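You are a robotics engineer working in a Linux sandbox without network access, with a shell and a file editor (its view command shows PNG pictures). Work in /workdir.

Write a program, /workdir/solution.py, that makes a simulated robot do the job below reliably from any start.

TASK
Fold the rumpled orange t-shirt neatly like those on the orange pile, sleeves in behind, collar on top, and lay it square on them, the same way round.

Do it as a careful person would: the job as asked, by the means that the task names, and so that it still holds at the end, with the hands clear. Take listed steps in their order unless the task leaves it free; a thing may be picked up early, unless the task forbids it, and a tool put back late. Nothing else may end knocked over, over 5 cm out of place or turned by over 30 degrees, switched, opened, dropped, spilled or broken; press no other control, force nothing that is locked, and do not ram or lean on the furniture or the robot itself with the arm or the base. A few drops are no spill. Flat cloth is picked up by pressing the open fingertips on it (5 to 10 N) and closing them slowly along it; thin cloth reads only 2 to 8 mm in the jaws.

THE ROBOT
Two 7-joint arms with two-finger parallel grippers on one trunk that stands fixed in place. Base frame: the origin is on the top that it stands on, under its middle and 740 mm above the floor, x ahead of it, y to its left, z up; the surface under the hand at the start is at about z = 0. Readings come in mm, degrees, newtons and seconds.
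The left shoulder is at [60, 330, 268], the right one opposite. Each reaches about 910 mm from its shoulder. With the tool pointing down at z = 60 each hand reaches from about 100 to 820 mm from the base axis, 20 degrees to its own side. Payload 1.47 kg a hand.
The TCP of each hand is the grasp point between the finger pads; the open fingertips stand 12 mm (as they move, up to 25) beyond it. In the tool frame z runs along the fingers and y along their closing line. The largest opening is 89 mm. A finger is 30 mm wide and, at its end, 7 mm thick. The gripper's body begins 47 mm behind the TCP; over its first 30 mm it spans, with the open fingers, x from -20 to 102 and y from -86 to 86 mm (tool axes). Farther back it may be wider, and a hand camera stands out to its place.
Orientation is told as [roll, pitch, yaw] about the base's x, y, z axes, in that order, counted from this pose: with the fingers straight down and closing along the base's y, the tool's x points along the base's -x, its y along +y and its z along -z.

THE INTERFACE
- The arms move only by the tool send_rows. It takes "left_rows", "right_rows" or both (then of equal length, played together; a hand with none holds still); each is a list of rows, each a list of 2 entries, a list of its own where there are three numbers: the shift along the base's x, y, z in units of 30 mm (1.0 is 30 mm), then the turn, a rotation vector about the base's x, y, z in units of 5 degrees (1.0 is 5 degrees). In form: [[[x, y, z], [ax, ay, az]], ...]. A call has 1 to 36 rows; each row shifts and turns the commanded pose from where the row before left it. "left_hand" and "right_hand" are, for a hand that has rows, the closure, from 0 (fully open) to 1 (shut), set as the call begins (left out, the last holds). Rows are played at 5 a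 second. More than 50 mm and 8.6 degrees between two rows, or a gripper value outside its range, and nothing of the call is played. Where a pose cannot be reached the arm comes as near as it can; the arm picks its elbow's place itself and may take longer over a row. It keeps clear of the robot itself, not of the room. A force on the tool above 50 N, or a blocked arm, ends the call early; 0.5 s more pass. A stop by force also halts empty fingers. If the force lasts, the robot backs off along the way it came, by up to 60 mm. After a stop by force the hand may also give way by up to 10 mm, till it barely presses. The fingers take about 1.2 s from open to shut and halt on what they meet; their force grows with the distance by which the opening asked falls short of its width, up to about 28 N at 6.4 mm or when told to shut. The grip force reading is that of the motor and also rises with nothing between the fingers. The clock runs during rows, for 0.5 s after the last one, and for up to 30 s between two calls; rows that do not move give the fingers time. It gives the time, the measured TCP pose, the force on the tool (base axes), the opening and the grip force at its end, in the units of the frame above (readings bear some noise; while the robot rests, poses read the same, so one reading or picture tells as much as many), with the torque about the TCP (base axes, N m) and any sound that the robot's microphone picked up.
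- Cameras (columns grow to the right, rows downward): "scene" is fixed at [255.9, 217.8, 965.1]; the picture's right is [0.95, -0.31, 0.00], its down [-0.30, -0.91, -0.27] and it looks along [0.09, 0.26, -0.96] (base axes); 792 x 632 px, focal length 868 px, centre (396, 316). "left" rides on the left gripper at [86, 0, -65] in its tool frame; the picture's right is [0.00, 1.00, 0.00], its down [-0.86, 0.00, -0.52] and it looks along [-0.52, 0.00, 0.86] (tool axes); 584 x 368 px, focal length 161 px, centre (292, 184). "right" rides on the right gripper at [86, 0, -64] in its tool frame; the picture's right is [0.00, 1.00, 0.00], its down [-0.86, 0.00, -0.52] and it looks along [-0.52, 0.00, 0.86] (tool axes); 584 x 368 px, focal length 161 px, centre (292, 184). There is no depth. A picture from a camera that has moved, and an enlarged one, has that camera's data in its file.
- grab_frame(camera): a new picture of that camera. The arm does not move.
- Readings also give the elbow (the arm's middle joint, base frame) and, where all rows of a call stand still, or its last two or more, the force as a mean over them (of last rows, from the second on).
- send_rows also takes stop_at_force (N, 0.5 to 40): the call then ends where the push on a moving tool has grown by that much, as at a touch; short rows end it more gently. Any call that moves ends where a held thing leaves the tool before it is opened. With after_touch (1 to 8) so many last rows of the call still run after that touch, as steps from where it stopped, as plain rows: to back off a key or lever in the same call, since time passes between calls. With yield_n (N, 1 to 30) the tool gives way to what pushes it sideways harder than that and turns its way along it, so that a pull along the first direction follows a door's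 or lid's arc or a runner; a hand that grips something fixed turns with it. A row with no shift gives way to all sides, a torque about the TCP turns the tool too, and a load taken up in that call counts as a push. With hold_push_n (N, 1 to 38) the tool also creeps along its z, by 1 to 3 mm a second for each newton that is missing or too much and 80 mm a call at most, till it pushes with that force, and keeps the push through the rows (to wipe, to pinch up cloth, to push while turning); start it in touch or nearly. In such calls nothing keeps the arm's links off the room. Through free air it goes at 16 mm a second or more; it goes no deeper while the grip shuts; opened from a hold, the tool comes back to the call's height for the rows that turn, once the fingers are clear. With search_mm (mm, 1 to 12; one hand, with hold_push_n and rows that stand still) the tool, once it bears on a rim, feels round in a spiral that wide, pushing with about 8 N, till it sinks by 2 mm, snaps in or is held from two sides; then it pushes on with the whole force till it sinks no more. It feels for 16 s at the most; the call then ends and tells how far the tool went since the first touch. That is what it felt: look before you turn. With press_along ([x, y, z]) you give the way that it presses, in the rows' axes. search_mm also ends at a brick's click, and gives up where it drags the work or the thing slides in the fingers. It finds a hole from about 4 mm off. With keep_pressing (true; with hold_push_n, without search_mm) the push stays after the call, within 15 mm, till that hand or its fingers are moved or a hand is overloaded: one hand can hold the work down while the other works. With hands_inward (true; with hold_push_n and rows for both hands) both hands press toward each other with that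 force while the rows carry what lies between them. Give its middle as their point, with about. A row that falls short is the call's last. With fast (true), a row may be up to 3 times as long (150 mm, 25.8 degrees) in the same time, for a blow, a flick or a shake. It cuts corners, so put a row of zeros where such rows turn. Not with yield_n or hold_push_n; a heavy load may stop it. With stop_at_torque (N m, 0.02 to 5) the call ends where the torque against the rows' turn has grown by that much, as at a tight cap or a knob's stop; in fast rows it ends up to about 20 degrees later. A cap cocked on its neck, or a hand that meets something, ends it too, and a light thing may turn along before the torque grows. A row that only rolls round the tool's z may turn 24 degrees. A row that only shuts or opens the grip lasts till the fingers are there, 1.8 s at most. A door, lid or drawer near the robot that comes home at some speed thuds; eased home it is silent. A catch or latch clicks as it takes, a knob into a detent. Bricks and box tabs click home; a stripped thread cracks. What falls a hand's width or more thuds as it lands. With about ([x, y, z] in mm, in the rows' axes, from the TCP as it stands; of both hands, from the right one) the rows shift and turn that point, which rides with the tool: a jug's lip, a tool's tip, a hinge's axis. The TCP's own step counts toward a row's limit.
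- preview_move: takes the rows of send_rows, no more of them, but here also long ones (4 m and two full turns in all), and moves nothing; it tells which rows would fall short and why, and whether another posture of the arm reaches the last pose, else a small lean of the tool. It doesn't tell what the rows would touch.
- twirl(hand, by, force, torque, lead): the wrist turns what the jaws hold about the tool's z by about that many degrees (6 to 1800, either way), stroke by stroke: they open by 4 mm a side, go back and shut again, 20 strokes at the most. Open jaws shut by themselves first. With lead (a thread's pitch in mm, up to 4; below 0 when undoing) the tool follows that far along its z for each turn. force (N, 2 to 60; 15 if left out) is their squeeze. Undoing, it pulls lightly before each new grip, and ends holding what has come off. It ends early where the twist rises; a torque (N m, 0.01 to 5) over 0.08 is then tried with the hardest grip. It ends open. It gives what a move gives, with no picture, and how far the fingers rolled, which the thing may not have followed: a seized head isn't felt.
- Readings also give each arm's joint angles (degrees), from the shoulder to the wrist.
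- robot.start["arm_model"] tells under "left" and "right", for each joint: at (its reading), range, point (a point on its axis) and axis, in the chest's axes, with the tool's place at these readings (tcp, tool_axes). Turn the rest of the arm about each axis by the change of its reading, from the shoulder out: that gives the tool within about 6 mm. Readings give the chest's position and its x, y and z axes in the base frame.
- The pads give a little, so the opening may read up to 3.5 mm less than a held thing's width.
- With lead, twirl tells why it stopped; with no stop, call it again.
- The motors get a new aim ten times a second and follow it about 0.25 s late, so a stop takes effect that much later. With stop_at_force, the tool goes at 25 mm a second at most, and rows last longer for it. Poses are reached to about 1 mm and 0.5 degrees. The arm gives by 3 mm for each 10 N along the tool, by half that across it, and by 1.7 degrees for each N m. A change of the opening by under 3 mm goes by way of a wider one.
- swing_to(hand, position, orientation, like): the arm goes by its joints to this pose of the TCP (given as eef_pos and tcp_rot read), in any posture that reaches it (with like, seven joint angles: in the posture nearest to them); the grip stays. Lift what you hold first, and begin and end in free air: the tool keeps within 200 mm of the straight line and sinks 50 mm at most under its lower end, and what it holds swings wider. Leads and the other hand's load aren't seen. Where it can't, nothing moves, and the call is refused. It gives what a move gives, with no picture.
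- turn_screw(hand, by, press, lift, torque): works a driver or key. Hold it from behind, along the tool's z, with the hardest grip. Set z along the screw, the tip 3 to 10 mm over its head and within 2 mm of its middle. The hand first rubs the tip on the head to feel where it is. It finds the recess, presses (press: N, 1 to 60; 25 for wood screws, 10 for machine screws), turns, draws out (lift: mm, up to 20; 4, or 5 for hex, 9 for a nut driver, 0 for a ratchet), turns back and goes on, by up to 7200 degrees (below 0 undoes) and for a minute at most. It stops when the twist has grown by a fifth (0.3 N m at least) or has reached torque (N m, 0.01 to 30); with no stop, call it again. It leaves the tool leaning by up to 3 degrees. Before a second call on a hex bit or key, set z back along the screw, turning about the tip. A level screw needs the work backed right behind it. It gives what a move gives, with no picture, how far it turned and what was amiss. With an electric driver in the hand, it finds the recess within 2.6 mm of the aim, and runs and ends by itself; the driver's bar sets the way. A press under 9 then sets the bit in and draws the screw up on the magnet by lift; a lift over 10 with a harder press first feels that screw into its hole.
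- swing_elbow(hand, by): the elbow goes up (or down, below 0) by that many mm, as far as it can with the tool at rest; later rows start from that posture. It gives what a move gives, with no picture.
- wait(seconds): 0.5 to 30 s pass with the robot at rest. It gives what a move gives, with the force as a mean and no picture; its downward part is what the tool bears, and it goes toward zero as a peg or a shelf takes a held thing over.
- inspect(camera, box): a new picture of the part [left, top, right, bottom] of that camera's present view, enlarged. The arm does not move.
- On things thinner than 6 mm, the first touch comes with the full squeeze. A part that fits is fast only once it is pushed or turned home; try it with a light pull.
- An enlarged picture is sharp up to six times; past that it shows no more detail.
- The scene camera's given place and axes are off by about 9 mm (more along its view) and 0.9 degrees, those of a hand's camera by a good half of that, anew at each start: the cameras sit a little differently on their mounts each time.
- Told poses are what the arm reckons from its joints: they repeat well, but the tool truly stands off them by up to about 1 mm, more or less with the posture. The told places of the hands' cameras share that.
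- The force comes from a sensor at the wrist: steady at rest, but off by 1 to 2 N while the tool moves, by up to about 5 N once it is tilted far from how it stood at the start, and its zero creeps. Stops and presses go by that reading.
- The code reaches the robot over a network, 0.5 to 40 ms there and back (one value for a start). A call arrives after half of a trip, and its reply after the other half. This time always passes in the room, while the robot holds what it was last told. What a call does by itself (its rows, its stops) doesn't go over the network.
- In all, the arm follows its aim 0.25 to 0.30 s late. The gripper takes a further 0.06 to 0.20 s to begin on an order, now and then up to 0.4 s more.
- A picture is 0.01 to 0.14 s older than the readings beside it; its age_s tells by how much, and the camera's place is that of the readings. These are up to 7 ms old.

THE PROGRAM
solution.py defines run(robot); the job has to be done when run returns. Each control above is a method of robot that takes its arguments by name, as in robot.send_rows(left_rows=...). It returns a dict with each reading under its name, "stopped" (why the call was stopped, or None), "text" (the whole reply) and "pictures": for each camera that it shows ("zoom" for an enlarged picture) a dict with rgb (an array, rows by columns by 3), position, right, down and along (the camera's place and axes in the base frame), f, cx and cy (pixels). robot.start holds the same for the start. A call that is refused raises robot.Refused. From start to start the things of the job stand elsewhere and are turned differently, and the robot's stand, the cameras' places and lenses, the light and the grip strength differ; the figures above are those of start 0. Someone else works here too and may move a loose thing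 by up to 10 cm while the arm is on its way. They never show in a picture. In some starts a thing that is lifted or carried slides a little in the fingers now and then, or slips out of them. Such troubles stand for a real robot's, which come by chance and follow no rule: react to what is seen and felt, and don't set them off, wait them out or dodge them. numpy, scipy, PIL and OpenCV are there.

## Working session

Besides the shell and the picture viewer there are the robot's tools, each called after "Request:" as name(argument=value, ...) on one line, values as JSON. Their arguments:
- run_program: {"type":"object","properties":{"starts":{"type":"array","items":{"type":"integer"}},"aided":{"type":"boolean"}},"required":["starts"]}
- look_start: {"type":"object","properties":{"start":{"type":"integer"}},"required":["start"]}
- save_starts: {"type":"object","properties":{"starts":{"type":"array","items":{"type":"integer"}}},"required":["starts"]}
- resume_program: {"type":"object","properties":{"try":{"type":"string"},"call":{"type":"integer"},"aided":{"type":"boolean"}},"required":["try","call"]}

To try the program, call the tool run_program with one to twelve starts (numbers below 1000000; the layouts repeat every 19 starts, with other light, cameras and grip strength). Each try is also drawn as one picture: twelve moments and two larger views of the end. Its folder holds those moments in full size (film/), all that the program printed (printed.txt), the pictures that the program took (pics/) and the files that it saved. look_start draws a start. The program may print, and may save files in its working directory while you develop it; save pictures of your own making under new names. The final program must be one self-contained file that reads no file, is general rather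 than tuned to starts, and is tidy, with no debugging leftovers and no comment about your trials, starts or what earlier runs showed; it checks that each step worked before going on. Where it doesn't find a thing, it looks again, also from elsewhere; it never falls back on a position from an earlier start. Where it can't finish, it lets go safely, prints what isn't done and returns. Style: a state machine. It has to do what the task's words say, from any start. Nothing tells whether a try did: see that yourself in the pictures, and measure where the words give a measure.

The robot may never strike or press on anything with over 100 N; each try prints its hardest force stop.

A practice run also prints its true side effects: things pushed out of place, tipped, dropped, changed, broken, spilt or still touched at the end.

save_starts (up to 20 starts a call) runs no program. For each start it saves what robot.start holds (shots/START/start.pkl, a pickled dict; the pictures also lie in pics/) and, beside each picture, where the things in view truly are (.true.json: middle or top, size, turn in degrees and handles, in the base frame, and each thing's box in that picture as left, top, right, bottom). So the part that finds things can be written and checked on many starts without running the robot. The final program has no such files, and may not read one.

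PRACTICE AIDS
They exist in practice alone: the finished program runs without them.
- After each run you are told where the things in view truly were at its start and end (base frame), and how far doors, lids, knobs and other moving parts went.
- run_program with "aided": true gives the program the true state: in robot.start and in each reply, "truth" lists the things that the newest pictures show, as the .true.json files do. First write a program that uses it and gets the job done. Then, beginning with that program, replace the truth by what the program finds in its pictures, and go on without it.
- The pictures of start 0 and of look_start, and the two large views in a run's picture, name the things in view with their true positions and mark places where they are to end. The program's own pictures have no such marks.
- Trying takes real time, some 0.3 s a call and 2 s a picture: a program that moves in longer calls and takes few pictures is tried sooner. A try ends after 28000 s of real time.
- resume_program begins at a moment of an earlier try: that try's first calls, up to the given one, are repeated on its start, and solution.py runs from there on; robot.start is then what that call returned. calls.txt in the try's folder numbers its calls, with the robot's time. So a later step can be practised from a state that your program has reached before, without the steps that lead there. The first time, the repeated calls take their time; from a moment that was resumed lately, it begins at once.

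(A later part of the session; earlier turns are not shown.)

```bash
cd /workdir; ls; ls dev src; wc -l src/*.py dev/j1.py; cat src/a_vision.py
```

```text
__pycache__
core.py
dev
pics
runs
shots
solution.py
src
start0
dev:
chk.py
crop.py
dbg1.py
dv.py
e1.py
e10.py
e11.py
e12.py
e13.py
e14.py
e15.py
e16.py
e17.py
e2.py
e3.py
e4.py
e5.py
e6.py
e7.py
e8.py
e9.py
elbow_test.py
f1err.py
f2.py
fin.py
fit_test.py
fp.py
gap.py
geo.py
j1.py
kin.py
land.py
lib.py
m2.py
m3.py
m4.py
mg.py
mj.py
mk.sh
mkj.sh
mock.py
ov.py
ov2.py
ov3.py
pile_test.py
raw.py
sh.py
show.py
sum.py
t3mock.py
tp.py
vis.py
wrap.py

src:
a_vision.py
b_arms.py
c_job.py
  376 src/a_vision.py
  226 src/b_arms.py
  597 src/c_job.py
   49 dev/j1.py
 1248 total
"""Fold a rumpled t-shirt like those on the pile and lay it square on them.

The shirt is shaken out and laid flat with its collar to the robot's right, both
sides are folded onto its back, and the strip is folded in half as it is laid on
the pile. Every step starts from a fresh look; what went wrong is spread again.
Lengths are in mm and angles in degrees, in the base frame.
"""
import math
from collections import namedtuple

import cv2
import numpy as np
from scipy.optimize import least_squares, minimize
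from scipy.spatial.transform import Rotation

HANDS = ('left', 'right')
UP = np.array([0., 0., 1.])


# ---------------------------------------------------------------- geometry

def vec(*values):
    return np.array(values, float)


def unit(angle):
    return vec(math.cos(math.radians(angle)), math.sin(math.radians(angle)))


def bearing(v):
    return math.degrees(math.atan2(v[1], v[0]))


def wrap(angle, about=0., period=360.):
    return (angle - about + period / 2) % period - period / 2 + about


def turning(angle):
    return np.column_stack([unit(angle), unit(angle + 90)])


def at(xy, z):
    return vec(xy[0], xy[1], z)


def dist(a, b):
    return float(np.linalg.norm(np.subtract(a, b)))


def densify(corners, spacing):
    """Evenly spaced points round a closed polygon."""
    sides = zip(corners, np.roll(corners, -1, axis=0))
    return np.vstack([np.linspace(a, b, max(1, round(dist(a, b) / spacing)), endpoint=False)
                      for a, b in sides])


def rectangle(centre, angle, length, width):
    corners = vec((1, 1), (-1, 1), (-1, -1), (1, -1)) * (length / 2, width / 2)
    return centre + corners @ turning(angle).T


# ------------------------------------------------------ maps of the table top

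MAP_ORIGIN = vec(0, -400)
MAP_SHAPE = (1320, 720)      # one pixel to the mm; rows run along y


def disc(diameter):
    return cv2.getStructuringElement(cv2.MORPH_ELLIPSE, (diameter, diameter))


def morph(mask, operation, diameter):
    return cv2.morphologyEx(mask.astype(np.uint8), operation, disc(diameter)) > 0


def draw(polygons, cell=1):
    mask = np.zeros((MAP_SHAPE[0] // cell, MAP_SHAPE[1] // cell), np.uint8)
    for polygon in polygons:
        if len(polygon) > 2:
            pixels = (polygon - MAP_ORIGIN - (cell - 1) / 2) / cell
            cv2.fillPoly(mask, [np.round(pixels * 16).astype(np.int32)], 1, shift=4)
    return mask.view(bool)


def sample(grid, points):
    pixels = np.round(points - MAP_ORIGIN).astype(int)
    return grid[np.clip(pixels[..., 1], 0, MAP_SHAPE[0] - 1), np.clip(pixels[..., 0], 0, MAP_SHAPE[1] - 1)]


def points_of(mask):
    return np.argwhere(mask)[:, ::-1] + MAP_ORIGIN


def outlines(mask, least_area):
    """Outer outlines of the mask's blobs, the largest first."""
    found = cv2.findContours(mask.astype(np.uint8), cv2.RETR_EXTERNAL, cv2.CHAIN_APPROX_NONE)[0]
    found = sorted((c for c in found if cv2.contourArea(c) >= least_area), key=cv2.contourArea, reverse=True)
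    return [c[:, 0] + MAP_ORIGIN for c in found]


def depth_in(mask):
    """Distance to the mask's edge: positive inside, negative outside."""
    inner, outer = (cv2.distanceTransform(m.astype(np.uint8), cv2.DIST_L2, 5) for m in (mask, ~mask))
    return np.where(mask, inner - .5, .5 - outer)


class Camera:
    """A picture and where it was taken; mount corrects the told place and axes."""

    def __init__(self, picture, mount=np.zeros(6)):
        axes = np.column_stack([picture['right'], picture['down'], picture['along']])
        self.picture = picture
        self.position = picture['position'] + axes @ mount[:3]
        self.axes = axes @ Rotation.from_rotvec(mount[3:], degrees=True).as_matrix()
        self.lens = vec((picture['f'], 0, picture['cx'] - .5), (0, picture['f'], picture['cy'] - .5), (0, 0, 1))

    def project(self, points):
        rays = (np.asarray(points, float) - self.position) @ self.axes @ self.lens.T
        return rays[..., :2] / np.maximum(rays[..., 2:], 1.)

    def onto(self, points, z):
        """Where the sight lines through the points meet the level z."""
        rays = np.asarray(points, float) - self.position
        return (self.position + rays * (z - self.position[2]) / rays[..., 2:])[..., :2]

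    def plan(self, z):
        """The picture redrawn as a map of the level z."""
        plane = np.column_stack([(1, 0, 0), (0, 1, 0), at(MAP_ORIGIN, z) - self.position])
        return cv2.warpPerspective(self.picture['rgb'], self.lens @ self.axes.T @ plane, MAP_SHAPE[::-1],
                                   flags=cv2.INTER_LINEAR | cv2.WARP_INVERSE_MAP)


class View:
    """What a camera shows of one level, sorted by colour."""

    def __init__(self, camera, z):
        self.camera, self.z = camera, z
        r, g, b = cv2.split(cv2.GaussianBlur(camera.plan(z), (0, 0), 1).astype(np.float32))
        hue = (g - b) / np.maximum(r - b, 1)
        self.seen = morph(r + g + b > 0, cv2.MORPH_ERODE, 9)
        self.table = (g > 1.05 * r) & (g > 1.05 * b) & (g > 35)
        self.orange = morph((r - g > .22 * r) & (r - b > .45 * r) & (hue > .24) & (hue < .56) & (r > 40),
                            cv2.MORPH_OPEN, 5)
        self.cloth = draw(outlines(morph(self.orange, cv2.MORPH_CLOSE, 5), 300))
        self.paleness = b / np.maximum(r, 1)
        self.ink = morph(self.cloth, cv2.MORPH_ERODE, 9) & (self.paleness > .5) & (r > g) & (r > 110)

    def clutter(self):
        """Whatever is neither table nor orange cloth."""
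        return morph(self.seen & ~self.table & ~self.cloth, cv2.MORPH_OPEN, 21)


# ------------------------------------------------------------------ the pile

Pile = namedtuple('Pile', 'centre angle length width top ink')
Pile.__doc__ = 'angle points from the collar to the fold; ink is the print, in the axes of the pile.'


def edge_bearing(outline, guess):
    """Bearing of a rectangle's sides, from the parts of its outline that run straight."""
    chords = np.roll(outline, -60, axis=0) - outline
    bearings = wrap(np.degrees(np.arctan2(chords[:, 1], chords[:, 0])), guess, 90)
    return float(np.median(bearings[abs(bearings - guess) < 12])) if (abs(bearings - guess) < 12).any() else guess


def find_pile(view):
    """The most rectangular orange thing that shows a whole print."""
    best, best_fill = None, .85
    for outline in outlines(view.cloth, 25000):
        blob = draw([outline])
        ink, body = points_of(view.ink & blob), points_of(blob)
        if len(ink) < 600:
            continue
        angle = bearing(np.linalg.eigh(np.cov(ink.T))[1][:, 0])
        if (ink.mean(0) - body.mean(0)) @ unit(angle) < 0:
            angle += 180
        angle = wrap(edge_bearing(outline, angle))
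        low, high = np.percentile(body @ turning(angle), [3, 97], axis=0)
        length, width = (high - low) / .94
        fill = len(body) / (length * width)
        if fill > best_fill and 160 < width < 300 and 180 < length < 330:
            centre = turning(angle) @ vec((low[0] + high[0]) / 2, ink.mean(0) @ unit(angle + 90))
            best = Pile(centre, angle, length, width, view.z, (ink - centre) @ turning(angle))
            best_fill = fill
    return best


def footprint(pile, end_margin=0., side_margin=0.):
    return rectangle(pile.centre, pile.angle, pile.length + 2 * end_margin, pile.width + 2 * side_margin)


def print_of(pile):
    return pile.centre + pile.ink @ turning(pile.angle).T


def print_middle(view, pile):
    """The weighted middle of the pile's print, to a fraction of a mm."""
    near = morph(draw([cv2.convexHull(np.float32(print_of(pile)))[:, 0]]), cv2.MORPH_DILATE, 17)
    near &= morph(view.cloth, cv2.MORPH_ERODE, 9)
    weights = np.clip((view.paleness[near] - np.median(view.paleness[near]) - .08) / .4, 0, 1)
    return at(weights @ points_of(near) / weights.sum(), view.z)


def pile_shadow(pile, view, margin):
    """The part of the view's map that the pile hides."""
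    box = [at(corner, z) for corner in footprint(pile, margin, margin) for z in (0, pile.top)]
    return draw([cv2.convexHull(view.camera.onto(box, view.z).astype(np.float32))[:, 0]])


def match_print(pile, view, reach, turn):
    """Where the view shows the pile's print: the pile as it would then lie, and how well that fits."""
    picture = cv2.GaussianBlur(view.ink.astype(np.float32), (0, 0), 2.5)
    half = int(np.abs(pile.ink).max()) + 30
    picture = cv2.copyMakeBorder(picture, *[half + reach] * 4, cv2.BORDER_CONSTANT)
    x, y = np.round(pile.centre - MAP_ORIGIN).astype(int)
    window = picture[y:y + 2 * (half + reach) + 1, x:x + 2 * (half + reach) + 1]
    best = (pile, 0.)
    for angle in pile.angle + np.arange(-turn, turn + 1, 1.5):
        pattern = np.zeros((2 * half + 1, 2 * half + 1), np.float32)
        columns, rows = np.round(pile.ink @ turning(angle).T + half).astype(int).T
        pattern[rows, columns] = 1
        scores = cv2.matchTemplate(window, cv2.GaussianBlur(pattern, (0, 0), 2.5), cv2.TM_CCORR_NORMED)
        _, score, _, place = cv2.minMaxLoc(scores)
        if score > best[1]:
            best = (pile._replace(centre=vec(x, y) + MAP_ORIGIN + place - reach, angle=angle), score)
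    return best


def calibrate(sightings):
    """The camera's mount and the height of a mark, from sightings (camera, mark) made from all sides."""
    def errors(unknown):
        misses = [Camera(camera.picture, unknown[:6]).project(unknown[6:]) - camera.project(mark)
                  for camera, mark in sightings]
        scales = [[dist(camera.position, mark) / camera.picture['f']] for camera, mark in sightings]
        return np.concatenate([(np.array(misses) * scales).ravel() / .6, unknown[:3] / 3, unknown[3:6] / .35])
    solution = least_squares(errors, vec(*np.zeros(6), *sightings[0][1]), loss='soft_l1', f_scale=2).x
    return solution[:6], float(solution[8])


# ------------------------------------------------------------------ the shirt
# The flat shirt has its own axes: u across from the middle, v from the collar to the hem.

HALF_WIDTH, LENGTH = 177., 486.
NECK, SHOULDER_SEAM = vec(58, 0), vec(150, 38)
SLEEVE_TIP, HEM_CORNER = vec(268, 112), vec(HALF_WIDTH, LENGTH)
HALF_OUTLINE = vec((20, 19), (38, 14), (50, 7), NECK, (72, 8), SHOULDER_SEAM, SLEEVE_TIP, (215, 204),
                   (HALF_WIDTH, 194), HEM_CORNER)
OUTLINE = densify(np.vstack([HALF_OUTLINE, HALF_OUTLINE[::-1] * (-1, 1)]), 5)
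MIDDLE = vec(0, 225)
CHEST = vec(0, 150)
CELL = 3


class Pose:
    """A shirt lying with one straight fold at most: x, y, angle, fold angle, fold distance, two shrinkages."""
    STEP = vec(12, 12, 5, 8, 15, .04, .04)

    def __init__(self, values):
        self.values = np.asarray(values, float)
        self.angle, self.normal, self.fold = self.values[2], unit(self.values[3]), self.values[4]

    def beyond(self, points):
        return (points - MIDDLE) @ self.normal - self.fold

    def place(self, points):
        folded = points - MIDDLE - 2 * np.maximum(self.beyond(points), 0)[..., None] * self.normal
        return self.values[:2] + (folded * (1 - self.values[5:])) @ turning(self.angle).T

    def layers(self):
        placed, over = self.place(OUTLINE), self.beyond(OUTLINE) > 0
        return placed[~over], placed[over]

    def covered(self, point):
        """Whether another part of the shirt lies on or under this point."""
        beyond = self.beyond(point)
        other = self.layers()[0 if beyond > 0 else 1].astype(np.float32)
        return abs(beyond) > 55 and len(other) > 2 and cv2.pointPolygonTest(other, self.place(point), True) > -12


def radial_profile(points, centre):
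    offsets = points - centre
    bins = (np.degrees(np.arctan2(offsets[:, 1], offsets[:, 0])) // 6).astype(int) % 60
    profile = np.zeros(60)
    np.maximum.at(profile, bins, np.hypot(*offsets.T))
    return profile


def fold_catalogue():
    """Folded shapes with their centroids and radial profiles, to start the fit from."""
    folds = [(angle, fold) for angle in range(0, 360, 12) for fold in range(0, 260, 35)]
    entries = []
    for angle, fold in folds:
        layers = Pose((360, 260, 0, angle, fold, 0, 0)).layers()
        if len(layers[1]) > 15 or not entries or fold == 245 and angle == 0:
            centroid = np.argwhere(draw(layers, CELL)).mean(0)[::-1] * CELL + MAP_ORIGIN
            entries.append((angle, fold, vec(360, 260) - centroid, radial_profile(np.vstack(layers), centroid)))
    return entries


class Shirt:
    """The loose shirt as one view shows it."""

    def __init__(self, view, outline, hidden):
        self.outline, self.mask = outline, draw([outline])
        self.ink = points_of(view.ink & self.mask)
        self.centre = points_of(self.mask).mean(0)
        self.area = int(self.mask.sum())
        self.depth = depth_in(self.mask)
        self.hidden = morph(hidden, cv2.MORPH_DILATE, 9)
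        self.pose, self.fit = None, 0.

    def recognise(self, catalogue):
        """Fit the folded pattern to the outline; fit is their overlap, from 0 to 1."""
        def coarse(mask):
            return cv2.resize(mask.astype(np.float32), None, fx=1 / CELL, fy=1 / CELL, interpolation=cv2.INTER_AREA)
        inside = coarse(morph(self.mask, cv2.MORPH_DILATE, 3))
        outside = (1 - inside) * (1 - coarse(self.hidden))
        total = inside.sum()

        def misfit(values):
            mask = draw(Pose(values).layers(), CELL).view(np.uint8)
            count = cv2.countNonZero(mask)
            overlap = cv2.mean(inside, mask)[0] * count / (total + cv2.mean(outside, mask)[0] * count)
            return 1 - overlap + .8 * (values[5:] ** 2).sum() + 8 * (np.minimum(values[5:], 0) ** 2).sum()

        def refine(values, evaluations):
            simplex = values + np.vstack([np.zeros(7), np.diag(Pose.STEP)])
            found = minimize(misfit, values, method='Nelder-Mead',
                             options={'initial_simplex': simplex, 'maxfev': evaluations})
            return found.fun, found.x

        seen = radial_profile(self.outline, self.centre)
        turned = np.array([np.roll(seen, -k) for k in range(60)]) / seen.mean()
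        guesses = []
        for angle, fold, offset, profile in catalogue:
            gaps = np.abs(turned - profile / profile.mean()).mean(1)
            dips = np.flatnonzero((gaps <= np.roll(gaps, 1)) & (gaps <= np.roll(gaps, -1)))
            for k in dips[np.argsort(gaps[dips])[:2]]:
                values = vec(*(self.centre + turning(6 * k) @ offset), 6 * k, angle, fold, .03, .03)
                guesses.append((misfit(values), values))
        for keep, evaluations in ((24, 70), (7, 200), (2, 350)):
            guesses = [refine(values, evaluations) for _, values in sorted(guesses, key=lambda g: g[0])[:keep]]
        cost, values = min(guesses, key=lambda g: g[0])
        self.pose, self.fit = Pose(values), 1 - cost

    def snap(self, points, pivot, reach=40, turn=15):
        """Shift and turn the points onto the outline: gives that move, and the mean miss that is left."""
        shifts = np.mgrid[-reach:reach + 1:2, -reach:reach + 1:2].reshape(2, -1).T
        best = (np.inf,)
        for angle in np.arange(-turn, turn + 1, 2.5):
            tried = pivot + (points - pivot) @ turning(angle).T + shifts[:, None]
            misses = np.where(sample(self.hidden, tried), 3, np.minimum(abs(sample(self.depth, tried)), 12)).mean(1)
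            costs = misses + np.hypot(*shifts.T) / 60 + abs(angle) / 40
            k = int(np.argmin(costs))
            if costs[k] < best[0]:
                best = (costs[k], angle, shifts[k], misses[k])
        _, angle, shift, miss = best
        return (lambda p: pivot + (p - pivot) @ turning(angle).T + shift), float(miss)

    def local(self, mark, radius):
        """A map from the pattern to the table that holds near the mark, and its mean miss."""
        near = OUTLINE[np.hypot(*(OUTLINE - mark).T) < radius]
        near = near[(self.pose.beyond(near) > 0) == (self.pose.beyond(mark) > 0)]
        move, miss = self.snap(self.pose.place(near), self.pose.place(mark))
        return (lambda p: move(self.pose.place(p))), miss

    def corner(self, guess, outward, reach=60):
        """The point of the outline near the guess that lies farthest in that direction."""
        gaps = np.hypot(*(self.outline - guess).T)
        near = self.outline[gaps < max(reach, gaps.min() + 15)]
        return near[np.argmax(near @ outward)]

    def within(self, point, depth):
        """The nearest place that lies that deep inside the outline."""
        inner = points_of(self.depth >= min(depth, self.depth.max()))
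        return inner[np.argmin(np.hypot(*(inner - point).T))]
```

```bash
cd /workdir; cat src/b_arms.py
```

```text
# ------------------------------------------------------------------ the arms

SHOULDER = {'left': vec(60, 330, 268), 'right': vec(60, -330, 268)}
FULL_OPENING = 89.
EMPTY = 1.                   # jaws that read less hold nothing
STILL = [[0, 0, 0], [0, 0, 0]]

Aim = namedtuple('Aim', 'tip heading tilt roll', defaults=(0., 0.))
Aim.__doc__ = """Where the fingertips go. The jaws close across the heading; tilt swings the fingers
along it and is changed as reach demands; roll swings them to its left."""


class Setback(Exception):
    """A step did not work out, and the job has to be taken up again from a fresh look."""


class Hopeless(Exception):
    """The job cannot be finished."""


def azimuth(hand, point):
    return bearing(np.asarray(point)[:2] - SHOULDER[hand][:2])


def span(hand, point):
    return dist(np.asarray(point)[:2], SHOULDER[hand][:2])


def tool_axes(heading, tilt, roll):
    angles = np.stack(np.broadcast_arrays(heading, roll, np.negative(tilt)), -1)
    return Rotation.from_euler('ZXY', angles, degrees=True).as_matrix() * (1, -1, -1)


def tip_offset(axes):
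    """From the TCP to the lowest edge of the nearly shut fingertips."""
    return 23 * axes[..., 2] - 12 * axes[..., 0] * np.clip(6 * axes[..., 2:, 0], -1, 1)


def tool_pose(hand, aim):
    """TCP and axes for an aim, tilted so that the arm neither stretches out nor backs its elbow into the wall."""
    tilts = aim.tilt + np.arange(-70., 71.)
    axes = tool_axes(aim.heading, tilts, aim.roll)
    tcps, fingers = aim.tip - tip_offset(axes), axes[..., 2]
    flange = tcps - 247 * fingers - SHOULDER[hand]
    aside = flange - fingers * (flange * fingers).sum(1, keepdims=True)
    wrist = flange - 76 * aside / np.linalg.norm(aside, axis=1, keepdims=True)
    reach = np.linalg.norm(wrist, axis=1)
    upper_arm = np.degrees(np.arctan2(np.hypot(wrist[:, 0], wrist[:, 1]), wrist[:, 2])
                           - np.arccos(np.clip((298 ** 2 + reach ** 2 - 351 ** 2) / (2 * 298 * reach), -1, 1)))
    cost = (abs(tilts - aim.tilt) + 3 * np.maximum(0, reach - 606) + 10 * np.maximum(0, -22 - upper_arm)
            + np.maximum(0, 190 - reach))
    best = int(np.argmin(cost))
    return tcps[best], axes[best]


def blend(a, b, share):
    return Aim(*(p + share * (q - p) for p, q in zip(a, b)))


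class Linkage:
    """One arm's joints, to foresee where its elbow drifts as it follows rows with the least joint motion."""

    def __init__(self, model, chest):
        self.zero, self.axes = np.array(model['at']), np.array(model['axis'])
        self.points = np.vstack([model['point'], model['tcp']]) + chest

    def posed(self, angles):
        axes, points = self.axes.copy(), self.points.copy()
        for joint, angle in enumerate(angles - self.zero):
            turn = Rotation.from_rotvec(axes[joint] * angle, degrees=True).as_matrix()
            axes[joint:] = axes[joint:] @ turn.T
            points[joint:] = points[joint] + (points[joint:] - points[joint]) @ turn.T
        return axes, points

    def step(self, angles, row):
        axes, points = self.posed(angles)
        jacobian = np.vstack([np.cross(axes, points[7] - points[:7]).T / 1000, axes.T])
        return np.degrees(np.linalg.pinv(jacobian, .01) @ vec(*np.multiply(row[0], .03), *np.radians(row[1]) * 5))

    def safe_rows(self, angles, rows):
        """How many of the rows can be played before the elbow nears the wall or hangs far to one side."""
        angles = np.array(angles, float)
        for count, row in enumerate(rows):
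            angles += self.step(angles + self.step(angles, row) / 2, row)
            shoulder, elbow, wrist = self.posed(angles)[1][[1, 3, 5]]
            aside = abs((elbow - shoulder)[:2] @ unit(bearing(wrist - shoulder) + 90))
            if aside > 150 or aside > 25 and elbow[0] < -65:
                return count
        return len(rows)


class Arms:
    """Both arms, with their grippers and cameras."""

    def __init__(self, robot):
        self.robot, self.readings = robot, dict(robot.start)
        self.shut = set()
        self.mount = {hand: np.zeros(6) for hand in HANDS}
        self.first = {hand: (robot.start['pictures'][hand], *self.pose(hand)) for hand in HANDS}
        self.linkage = {hand: Linkage(robot.start['arm_model'][hand], robot.start['chest position']) for hand in HANDS}

    def pose(self, hand):
        turn = Rotation.from_euler('xyz', self.readings[hand + '_tcp_rot'], degrees=True).as_matrix()
        return vec(*self.readings[hand + '_eef_pos']), turn * (-1, 1, -1)

    def aim(self, hand):
        tcp, axes = self.pose(hand)
        heading, roll, pitch = Rotation.from_matrix(axes * (1, -1, -1)).as_euler('ZXY', degrees=True)
        return Aim(tcp + tip_offset(axes), wrap(heading, azimuth(hand, tcp)), -pitch, roll)

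    def tip(self, hand):
        return self.aim(hand).tip

    def shifted(self, hand, *offsets):
        """Aims at these offsets from where the hand is now."""
        aim = self.aim(hand)
        return [aim._replace(tip=aim.tip + offset) for offset in offsets]

    def holds(self, hand):
        return hand in self.shut and self.readings[hand + '_gripper_width'] > EMPTY

    def check_holds(self):
        for hand in sorted(self.shut):
            if not self.holds(hand):
                raise Setback(f'the cloth slipped from the {hand} hand')

    def send(self, rows, openings=None, **options):
        """Play rows, as many calls as it takes; gives why they stopped early, if they did."""
        for hand, opening in (openings or {}).items():
            options[hand + '_hand'] = 1 - opening / FULL_OPENING
            (self.shut.discard if opening else self.shut.add)(hand)
        done, total = 0, len(next(iter(rows.values())))
        while done < total:
            count = min(36, total - done)
            if 'hold_push_n' not in options:
                count = min(self.clear_elbow(hand, r[done:done + count]) for hand, r in rows.items())
            reply = self.robot.send_rows(**{hand + '_rows': r[done:done + count] for hand, r in rows.items()},
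                                         **options)
            self.readings.update(reply)
            if reply['stopped']:
                return reply['stopped']
            done += count
        return None

    def clear_elbow(self, hand, rows):
        """Swing the elbow up if the rows would soon take it astray; gives how many may then be played."""
        count = self.linkage[hand].safe_rows(self.readings[hand + '_joint angles'], rows)
        if count < min(len(rows), 4) and rows[0] != STILL:
            self.readings.update(self.robot.swing_elbow(hand=hand, by=120))
            count = self.linkage[hand].safe_rows(self.readings[hand + '_joint angles'], rows)
        return max(count, min(len(rows), 2))

    def rows_for(self, ways, pace):
        aims = {hand: self.aim(hand) for hand in ways}
        poses = {hand: self.pose(hand) for hand in ways}
        rows = {hand: [] for hand in ways}
        for leg in zip(*ways.values()):
            goals = dict(zip(ways, leg))
            count = max(math.ceil(max(dist(goals[hand].tip, aims[hand].tip) / pace,
                                      dist(goals[hand][1:], aims[hand][1:]) / 8, 1)) for hand in ways)
            for share in np.arange(1, count + 1) / count:
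                reached = {hand: tool_pose(hand, blend(aims[hand], goals[hand], share)) for hand in ways}
                steps = {hand: (reached[hand][0] - poses[hand][0],
                                Rotation.from_matrix(reached[hand][1] @ poses[hand][1].T).as_rotvec(degrees=True))
                         for hand in ways}
                parts = max(math.ceil(max(np.linalg.norm(shift) / 49, np.linalg.norm(turn) / 8.5, 1))
                            for shift, turn in steps.values())
                for hand, (shift, turn) in steps.items():
                    rows[hand] += [[(shift / parts / 30).tolist(), (turn / parts / 5).tolist()]] * parts
                poses = reached
            aims = goals
        return rows

    def move(self, pace=42, rest=0, openings=None, **ways):
        """Take each hand through its list of aims, pace mm to a row, and check that it all went well."""
        rows = {hand: r + [STILL] * rest for hand, r in self.rows_for(ways, pace).items()}
        stopped = self.send(rows, openings)
        self.check_holds()
        for hand, way in ways.items():
            if dist(self.tip(hand), way[-1].tip) > 15:
                raise Setback(f'the {hand} hand fell short: {stopped}')

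    def open(self, hands, opening):
        self.send({hand: [STILL] for hand in hands}, dict.fromkeys(hands, opening))

    def pinch(self, opening=38, **spots):
        """Press the open fingertips on the cloth at each aim, and close them along it."""
        ways = {}
        for hand, spot in spots.items():
            fingers = tool_pose(hand, spot)[1][:, 2]
            ways[hand] = [spot._replace(tip=spot.tip + offset) for offset in (30 * UP - 70 * fingers, 40 * UP, 9 * UP)]
        self.move(openings=dict.fromkeys(spots, opening), **ways)
        self.send({hand: [STILL] * 5 for hand in spots}, hold_push_n=6)
        self.send({hand: [STILL] for hand in spots}, dict.fromkeys(spots, 0), hold_push_n=6)
        for hand in spots:
            if not self.holds(hand):
                raise Setback(f'the {hand} hand caught no cloth')

    def stretch(self, most, slack):
        """Draw the hands apart until the cloth is taut; gives their distance, less the slack."""
        along = self.tip('left') - self.tip('right')
        along /= np.linalg.norm(along)
        ways = {'left': self.shifted('left', along * most / 2), 'right': self.shifted('right', -along * most / 2)}
        self.send(self.rows_for(ways, 4), stop_at_force=1.6)
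        self.check_holds()
        return dist(self.tip('left'), self.tip('right')) - slack

    def release(self, away, hands=HANDS, opening=24):
        """Let go of cloth that lies on something, and back off without lifting it."""
        self.open(hands, opening)
        self.move(pace=30, **{hand: self.shifted(hand, at(8 * away, 12), at(22 * away, 80)) for hand in hands})

    def picture(self, hand, points=None):
        """A picture by that hand's camera, enlarged to the points if any are given."""
        if points is None:
            return Camera(self.robot.grab_frame(camera=hand)['pictures'][hand], self.mount[hand])
        first, first_tcp, first_axes = self.first[hand]
        tcp, axes = self.pose(hand)
        pixels = Camera(first).project(first_tcp + (np.asarray(points) - tcp) @ axes @ first_axes.T)
        size = vec(*first['rgb'].shape[1::-1])
        low = np.clip(pixels.min(0), 0, size - 40)
        box = [*low, *np.clip(pixels.max(0), low + 40, size)]
        reply = self.robot.inspect(camera=hand, box=[int(edge) for edge in box])
        return Camera(reply['pictures']['zoom'], self.mount[hand])
```

```bash
cd /workdir; sed -n 1,330p src/c_job.py
```

```text
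# ------------------------------------------------------------------- the job

OVERVIEW = Aim(vec(437, 499, 564), 15, 22)      # the left hand looks down on the folding place
ASIDE = {'left': Aim(vec(380, 690, 420), 45), 'right': Aim(vec(380, -330, 300), 0)}
FOLDING_PLACE = [(x, y, 0) for x in (110, 640) for y in (170, 790)]
LANE = 405.                  # x along which the shirt is drawn out
NEAREST = 192.               # least x for the right fingertips before the left arm's foot
HANGING_ROLL = 22.           # the fingers point toward the robot while the shirt hangs there
RIGHT_REACH = 825.
BOARD_MARGINS = (45., 34.)   # the pile's board stands out so far at its ends and its sides
FINGER_ROOM = 24.            # a pinch keeps so far from the board and other laundry
FOLDED_WIDTH = 208.
FOLD_LINE = vec((122, 43), (117, LENGTH - 18))      # where the shirt is pinched to fold a side
CREASE = FOLD_LINE - ((22, 5), (17, 0))             # and where that side then bends
SLEEVE_LANDING = vec(116, 110)                      # where the near cuff is put, in the axes of the strip
MOST_TURNS, MOST_PLACINGS, MOST_STEPS = 4, 7, 220

Grip = namedtuple('Grip', 'top bottom top_mark bottom_mark')
Grip.__doc__ = 'Places on the table for the right and the left hand, and the points of the pattern that they take.'


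def around(centre, z, radius):
    return [at(corner, z) for corner in rectangle(centre, 0, 2 * radius, 2 * radius)]


def grasp(hand, point, heading, z=0.):
    """An aim at the point, as near to the heading (or its reverse) as the arm's reach allows."""
    straight = azimuth(hand, point)
    freedom = np.interp(span(hand, point), (700, 760, 820), (90, 40, 22))
    heading = np.clip(wrap(heading, straight + 10, 180), straight - freedom, straight + freedom)
    crowded = np.interp(span('left', point), (250, 320), (1, 0)) if hand == 'right' else 0
    if crowded:              # lean away from the left arm
        heading = np.clip(heading, straight - 20 + 35 * crowded, straight + 30)
    return Aim(at(point, z), heading, 30 * crowded)


def below_top_edge(across):
    return vec(across, 18 + np.interp(across, *np.transpose([NECK, SHOULDER_SEAM, SLEEVE_TIP])))


def hanging_place(end, axis):
    """Where the right hand starts from to lay the shirt down square to the axis and finish at the end."""
    forward = unit(axis - 90)
    return end - forward * (end[0] - NEAREST) / forward[0]


def straight_edge(points, along):
    """A robust line through the points: where it is at each place along the given bearing, and its bearing."""
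    s, t = (points @ turning(along)).T
    slope, offset = least_squares(lambda p: p[0] * (s - s.mean()) + p[1] - t, (0, np.median(t)),
                                  loss='soft_l1', f_scale=1.5).x
    return turning(along) @ vec(s.mean(), offset), along + math.degrees(math.atan(slope))


class Strip:
    """A shirt that lies face down with its far side folded over, in axes along that fold."""

    def __init__(self, shirt, guess):
        local = (shirt.outline - shirt.centre) @ turning(guess)
        first, last = local[:, 0].min(), local[:, 0].max()
        far = (local[:, 1] < -30) & (local[:, 0] > first + 60) & (local[:, 0] < last - 35)
        if far.sum() < 100:
            raise Setback('there is no long fold to be seen')
        self.origin, self.angle = straight_edge(shirt.outline[far], guess)
        self.outline = self.local(shirt.outline)
        self.waviness = float(np.percentile(abs(self.outline[far, 1]), 90))
        top = self.outline[(self.outline[:, 1] > 20) & (self.outline[:, 1] < 190), 0].min()
        collar = OUTLINE[(abs(OUTLINE[:, 0]) < 85) & (OUTLINE[:, 1] < 40)]
        middle = self.table(vec(top, FOLDED_WIDTH / 2))
        move, self.collar_miss = shirt.snap(middle + collar[:, ::-1] @ turning(self.angle).T, middle)
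        self.origin = self.table(vec(self.local(move(middle))[0], 0))
        self.outline = self.local(shirt.outline)
        self.collar = float(self.local(move(middle))[1])
        hem = self.outline[(self.outline[:, 0] > 300) & (self.outline[:, 1] > 30) & (self.outline[:, 1] < 170)]
        self.length = float(np.median(hem[:, 0])) if len(hem) else 0.

    def local(self, points):
        """Distances from the collar toward the hem, and from the far fold toward the robot."""
        return (points - self.origin) @ turning(self.angle)

    def table(self, points):
        return self.origin + points @ turning(self.angle).T

    def sides(self, first, last):
        """Far and near edge between these distances from the collar."""
        across = self.outline[(self.outline[:, 0] > first) & (self.outline[:, 0] < last), 1]
        far, near = across[across < 100], across[across >= 100]
        if not len(far) or not len(near):
            raise Setback('the shirt is shorter than it should be')
        return float(np.median(far)), float(np.median(near))

    def top_at(self, across):
        return float(self.outline[abs(self.outline[:, 1] - across) < 3, 0].min(initial=100))


class Job:
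    """The state machine: each state does one step and gives the state that follows."""

    def __init__(self, robot):
        self.arms = Arms(robot)
        self.catalogue = fold_catalogue()
        self.pile = self.shirt = self.clearance = self.grip = self.axis = self.trailing = None
        self.table_edge, self.clutter = None, np.zeros(MAP_SHAPE, bool)
        self.turns = self.placings = 0
        self.on_pile = False

    def run(self):
        state = self.survey
        for _ in range(MOST_STEPS):
            try:
                state = state()
            except (Setback, self.arms.robot.Refused) as trouble:
                print(f'{state.__name__}: {trouble}')
                state = self.recover
            except Hopeless as trouble:
                return self.give_up(trouble)
            if state is None:
                return print('The shirt lies folded on the pile.')
        return self.give_up('too many steps went wrong')

    def give_up(self, reason):
        try:
            self.put_down()
            self.withdraw()
        except (Setback, self.arms.robot.Refused):
            self.arms.open(HANDS, FULL_OPENING)
        print(f'Not done: the shirt does not lie neatly folded on the pile ({reason}).')

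    # ---- looking

    def over_pile(self, hand, turn, height, ahead=0.):
        """An aim, turned from the arm's direction, that puts the hand's camera above the pile or ahead of it."""
        heading = azimuth(hand, self.pile.centre) + turn
        axes = tool_axes(heading, 14, 0)
        camera = at(self.pile.centre + ahead * unit(heading), self.pile.top + height)
        return Aim(camera - axes @ vec(86, 0, -65) + tip_offset(axes), heading, 14)

    def pile_view(self, hand, z, radius=190):
        return View(self.arms.picture(hand, around(self.pile.centre, z, radius)), z)

    def withdraw(self):
        """Both hands go up to where they look from, clear of everything."""
        ways = {'left': [OVERVIEW], 'right': [ASIDE['right']]}
        if self.pile:
            ways['right'] = [self.over_pile('right', 70, 380, 20)]
        if any(self.arms.tip(hand)[2] < 60 for hand in HANDS):
            self.arms.move(**{hand: self.arms.shifted(hand, 70 * UP) for hand in HANDS})
        self.arms.move(pace=48, rest=1, openings=dict.fromkeys(HANDS, FULL_OPENING), **ways)

    def sight_print(self, hand):
        """The camera and the middle of the pile's print, if all of it is in view."""
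        view = self.pile_view(hand, self.pile.top)
        pile, score = match_print(self.pile, view, 110, 15)
        whole = sample(morph(view.cloth & view.seen, cv2.MORPH_ERODE, 15), print_of(pile)).all()
        return [(view.camera, print_middle(view, pile))] if score > .75 and whole else []

    def circle_pile(self, hand):
        """Sightings of the print from opposite sides, near and far, straight and aslant."""
        sightings = []
        for turn, height, ahead in ((90, 280, 0), (90, 400, 140), (-90, 400, -30), (-90, 280, 90)):
            self.arms.move(pace=48, rest=1, **{hand: [self.over_pile(hand, turn, height, ahead)]})
            sightings += self.sight_print(hand)
        return sightings

    def survey(self):
        """Find the pile, set both hand cameras true on its print, and map what is in the way."""
        arms = self.arms
        arms.move(pace=48, left=[OVERVIEW], openings={'left': FULL_OPENING})
        for place in ((430, 30, 330), (400, -120, 430), (330, 100, 430)):
            arms.move(right=[Aim(vec(*place), azimuth('right', place) + 120, 10)],
                      openings={'right': FULL_OPENING})
            self.pile = find_pile(View(arms.picture('right'), 40))
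            if self.pile:
                break
        else:
            raise Hopeless('no pile of folded shirts is to be seen')
        sightings = {'right': self.circle_pile('right')}
        arms.move(pace=48, right=[ASIDE['right']])
        sightings['left'] = self.sight_print('left')
        arms.move(pace=48, left=[Aim(vec(520, 280, 400), 20)])
        sightings['left'] += self.circle_pile('left')
        if min(map(len, sightings.values())) < 3:
            raise Setback('the print on the pile was not seen from all sides')
        heights = []
        for hand in HANDS:
            arms.mount[hand], height = calibrate(sightings[hand])
            heights.append(height)
        arms.move(pace=48, left=[Aim(vec(520, 280, 400), -40), OVERVIEW])
        self.withdraw()
        pile = find_pile(self.pile_view('right', float(np.mean(heights)), 280))
        if not pile:
            raise Setback('the pile could not be measured')
        self.pile = pile
        view = View(arms.picture('left'), 0)
        table = view.table[int(300 - MAP_ORIGIN[1]):int(700 - MAP_ORIGIN[1])]
        self.table_edge = float(np.flatnonzero(table.mean(0) > .2).max(initial=0) + MAP_ORIGIN[0])
        self.map_clutter(view)
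        return self.assess

    def map_clutter(self, view):
        """Note how far each place is from the board and other things; what the shirt hides stays as it was."""
        self.clutter = view.clutter() | self.clutter & ~view.table
        self.clutter[:, int(self.table_edge - 15 - MAP_ORIGIN[0]):] = False
        self.clearance = -depth_in(self.clutter | draw([footprint(self.pile, *BOARD_MARGINS)]))

    def follow_pile(self, hand):
        """Note where the pile is now; tells whether its print was seen."""
        pile, score = match_print(self.pile, self.pile_view(hand, self.pile.top, 240), 120, 30)
        if score > .8 and (dist(pile.centre, self.pile.centre) > 6 or abs(pile.angle - self.pile.angle) > 3):
            self.pile = pile
        return score > .8

    def find_shirt(self, camera):
        view = View(camera, 3)
        shadow = pile_shadow(self.pile, view, 14)
        found = outlines(morph(view.cloth & ~shadow, cv2.MORPH_OPEN, 7), 2500)
        if not found:
            return None, view
        hidden = shadow | ~view.seen
        hidden[:, int(self.table_edge + 6 - MAP_ORIGIN[0]):] = True
        return Shirt(view, found[0], hidden), view

    def look(self):
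        """Clear the view and find the shirt: at the folding place, else anywhere on the table."""
        self.withdraw()
        self.follow_pile('right')
        for hand, part in (('left', FOLDING_PLACE), ('left', None), ('right', None)):
            shirt, view = self.find_shirt(self.arms.picture(hand, part))
            if shirt and (part is None or sample(morph(view.seen, cv2.MORPH_ERODE, 7), shirt.outline).mean() > .93):
                if hand == 'left':
                    self.map_clutter(view)
                self.shirt = shirt
                return shirt
        return None

    # ---- spreading the shirt

    def roomy(self, spot, direction, most):
        """The spot, or the first place a little way on, where the fingers have cloth under them and room."""
        spots = spot + np.arange(0, most + 1, 4.)[:, None] * unit(direction)
        free = (sample(self.clearance, spots) >= FINGER_ROOM) & (sample(self.shirt.depth, spots) > 4)
        return spots[free][0] if free.any() else None

    def cleared(self, grip):
        """The grip, its ends moved toward each other until the fingers have room there."""
        heading = bearing(grip.bottom - grip.top)
        top, bottom = self.roomy(grip.top, heading, 24), self.roomy(grip.bottom, heading + 180, 68)
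        if top is None or bottom is None:
            return None
        return Grip(top, bottom, grip.top_mark + (0, dist(top, grip.top)), grip.bottom_mark - (0, dist(bottom, grip.bottom)))

    def hem_corner(self, side):
        """A place just inside that side's hem corner and the bearing out of the corner, if it lies free."""
        shirt, pose = self.shirt, self.shirt.pose
        corner = HEM_CORNER * (side, 1)
        if pose.covered(corner):
            return None
        outward = bearing(pose.place(corner) - pose.place(corner - vec(side * 60, 80)))
        point = shirt.within(shirt.corner(pose.place(corner), unit(outward)) - 22 * unit(outward), 11)
        return (point, outward) if point[0] < self.table_edge - 6 and span('left', point) > 150 else None

    def side_grip(self, side, across):
        """A point of the top edge that far from the middle, and that side's hem corner, if both lie free."""
        shirt, corner = self.shirt, self.hem_corner(side)
        mark = below_top_edge(across) * (side, 1)
        if corner is None or shirt.pose.covered(mark):
            return None
        to_table, miss = shirt.local(below_top_edge(across - 60) * (side, 1), 130)
        top = shirt.within(to_table(mark), 14)
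        if miss > 6 or span('right', top) > RIGHT_REACH or span('left', top) < 150:
            return None
        if top[0] > self.table_edge - 6 or not 35 < bearing(corner[0] - top) < 150:
            return None
        return self.cleared(Grip(top, corner[0], below_top_edge(across), HEM_CORNER - (13, 18)))

    def fold_line(self, side):
        """The two ends of the line on which that side of a flat shirt is folded."""
        shirt, mirror = self.shirt, vec(side, 1)
        near_collar, collar_miss = shirt.local(vec(side * 30, 10), 125)
        near_hem, hem_miss = shirt.local(HEM_CORNER * mirror, 130)
        if collar_miss > 3.5 or hem_miss > 3.5 or abs(wrap(shirt.pose.angle)) > 30:
            return None
        shoulder, hem = near_collar(FOLD_LINE[0] * mirror), near_hem(FOLD_LINE[1] * mirror)
        return self.cleared(Grip(shoulder, hem, *CREASE)) if dist(shoulder, hem) > dist(*FOLD_LINE) - 28 else None

    def loose_end(self, shirt):
        """A grasp on the tip that hung lowest when the shirt was last laid down, else on its most outlying one."""
        points = shirt.outline[shirt.outline[:, 0] < self.table_edge - 5]
        offsets = points - shirt.centre
        scores = np.hypot(*offsets.T) if self.trailing is None else offsets @ self.trailing
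        scores -= 3 * np.maximum(0, FINGER_ROOM - sample(self.clearance, points))
        scores -= 3 * np.maximum(0, 170 - np.hypot(*(points - SHOULDER['left'][:2]).T))
        tip = points[np.argmax(scores)]
        outward = bearing(tip - points_of(shirt.mask & draw([rectangle(tip, 0, 140, 140)])).mean(0))
        return shirt.within(tip - 20 * unit(outward), 12), outward

    def assess(self):
        """Look at the shirt and choose the step that brings it nearest to lying flat, face up."""
        shirt = self.look()
        if shirt is None:
            return self.take_from_pile
        if shirt.area > 75000:
            shirt.recognise(self.catalogue)
        self.grip = None
        if shirt.fit > .86:
            sides = sorted((1, -1), key=lambda side: shirt.pose.place(vec(side * 150, 150))[0])
            self.turns += 1
            if len(shirt.ink) > 1000 and shirt.fit > .92 and shirt.area > 132000 and self.turns <= MOST_TURNS + 2:
                self.grip = self.fold_line(sides[0])
                if self.grip:
                    return self.fold_far_side
            if self.turns <= MOST_TURNS:
                grips = (self.side_grip(side, across) for across in (142, 175, 210, 245) for side in sides)
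                self.grip = next(filter(None, grips), None)
                if self.grip:
                    return self.turn_over
            corners = [corner for corner in map(self.hem_corner, sides)
                       if corner and sample(self.clearance, corner[0]) >= FINGER_ROOM]
            if corners:
                self.grip = grasp('left', *max(corners, key=lambda corner: dist(corner[0], shirt.centre)))
        self.grip = self.grip or grasp('left', *self.loose_end(shirt))
        return self.shake_out

    def take_from_pile(self):
        """The shirt is on the pile, or lost."""
        if self.follow_pile('right') and not self.placings:
            raise Hopeless('the shirt is nowhere to be seen')
        pile = self.pile
```

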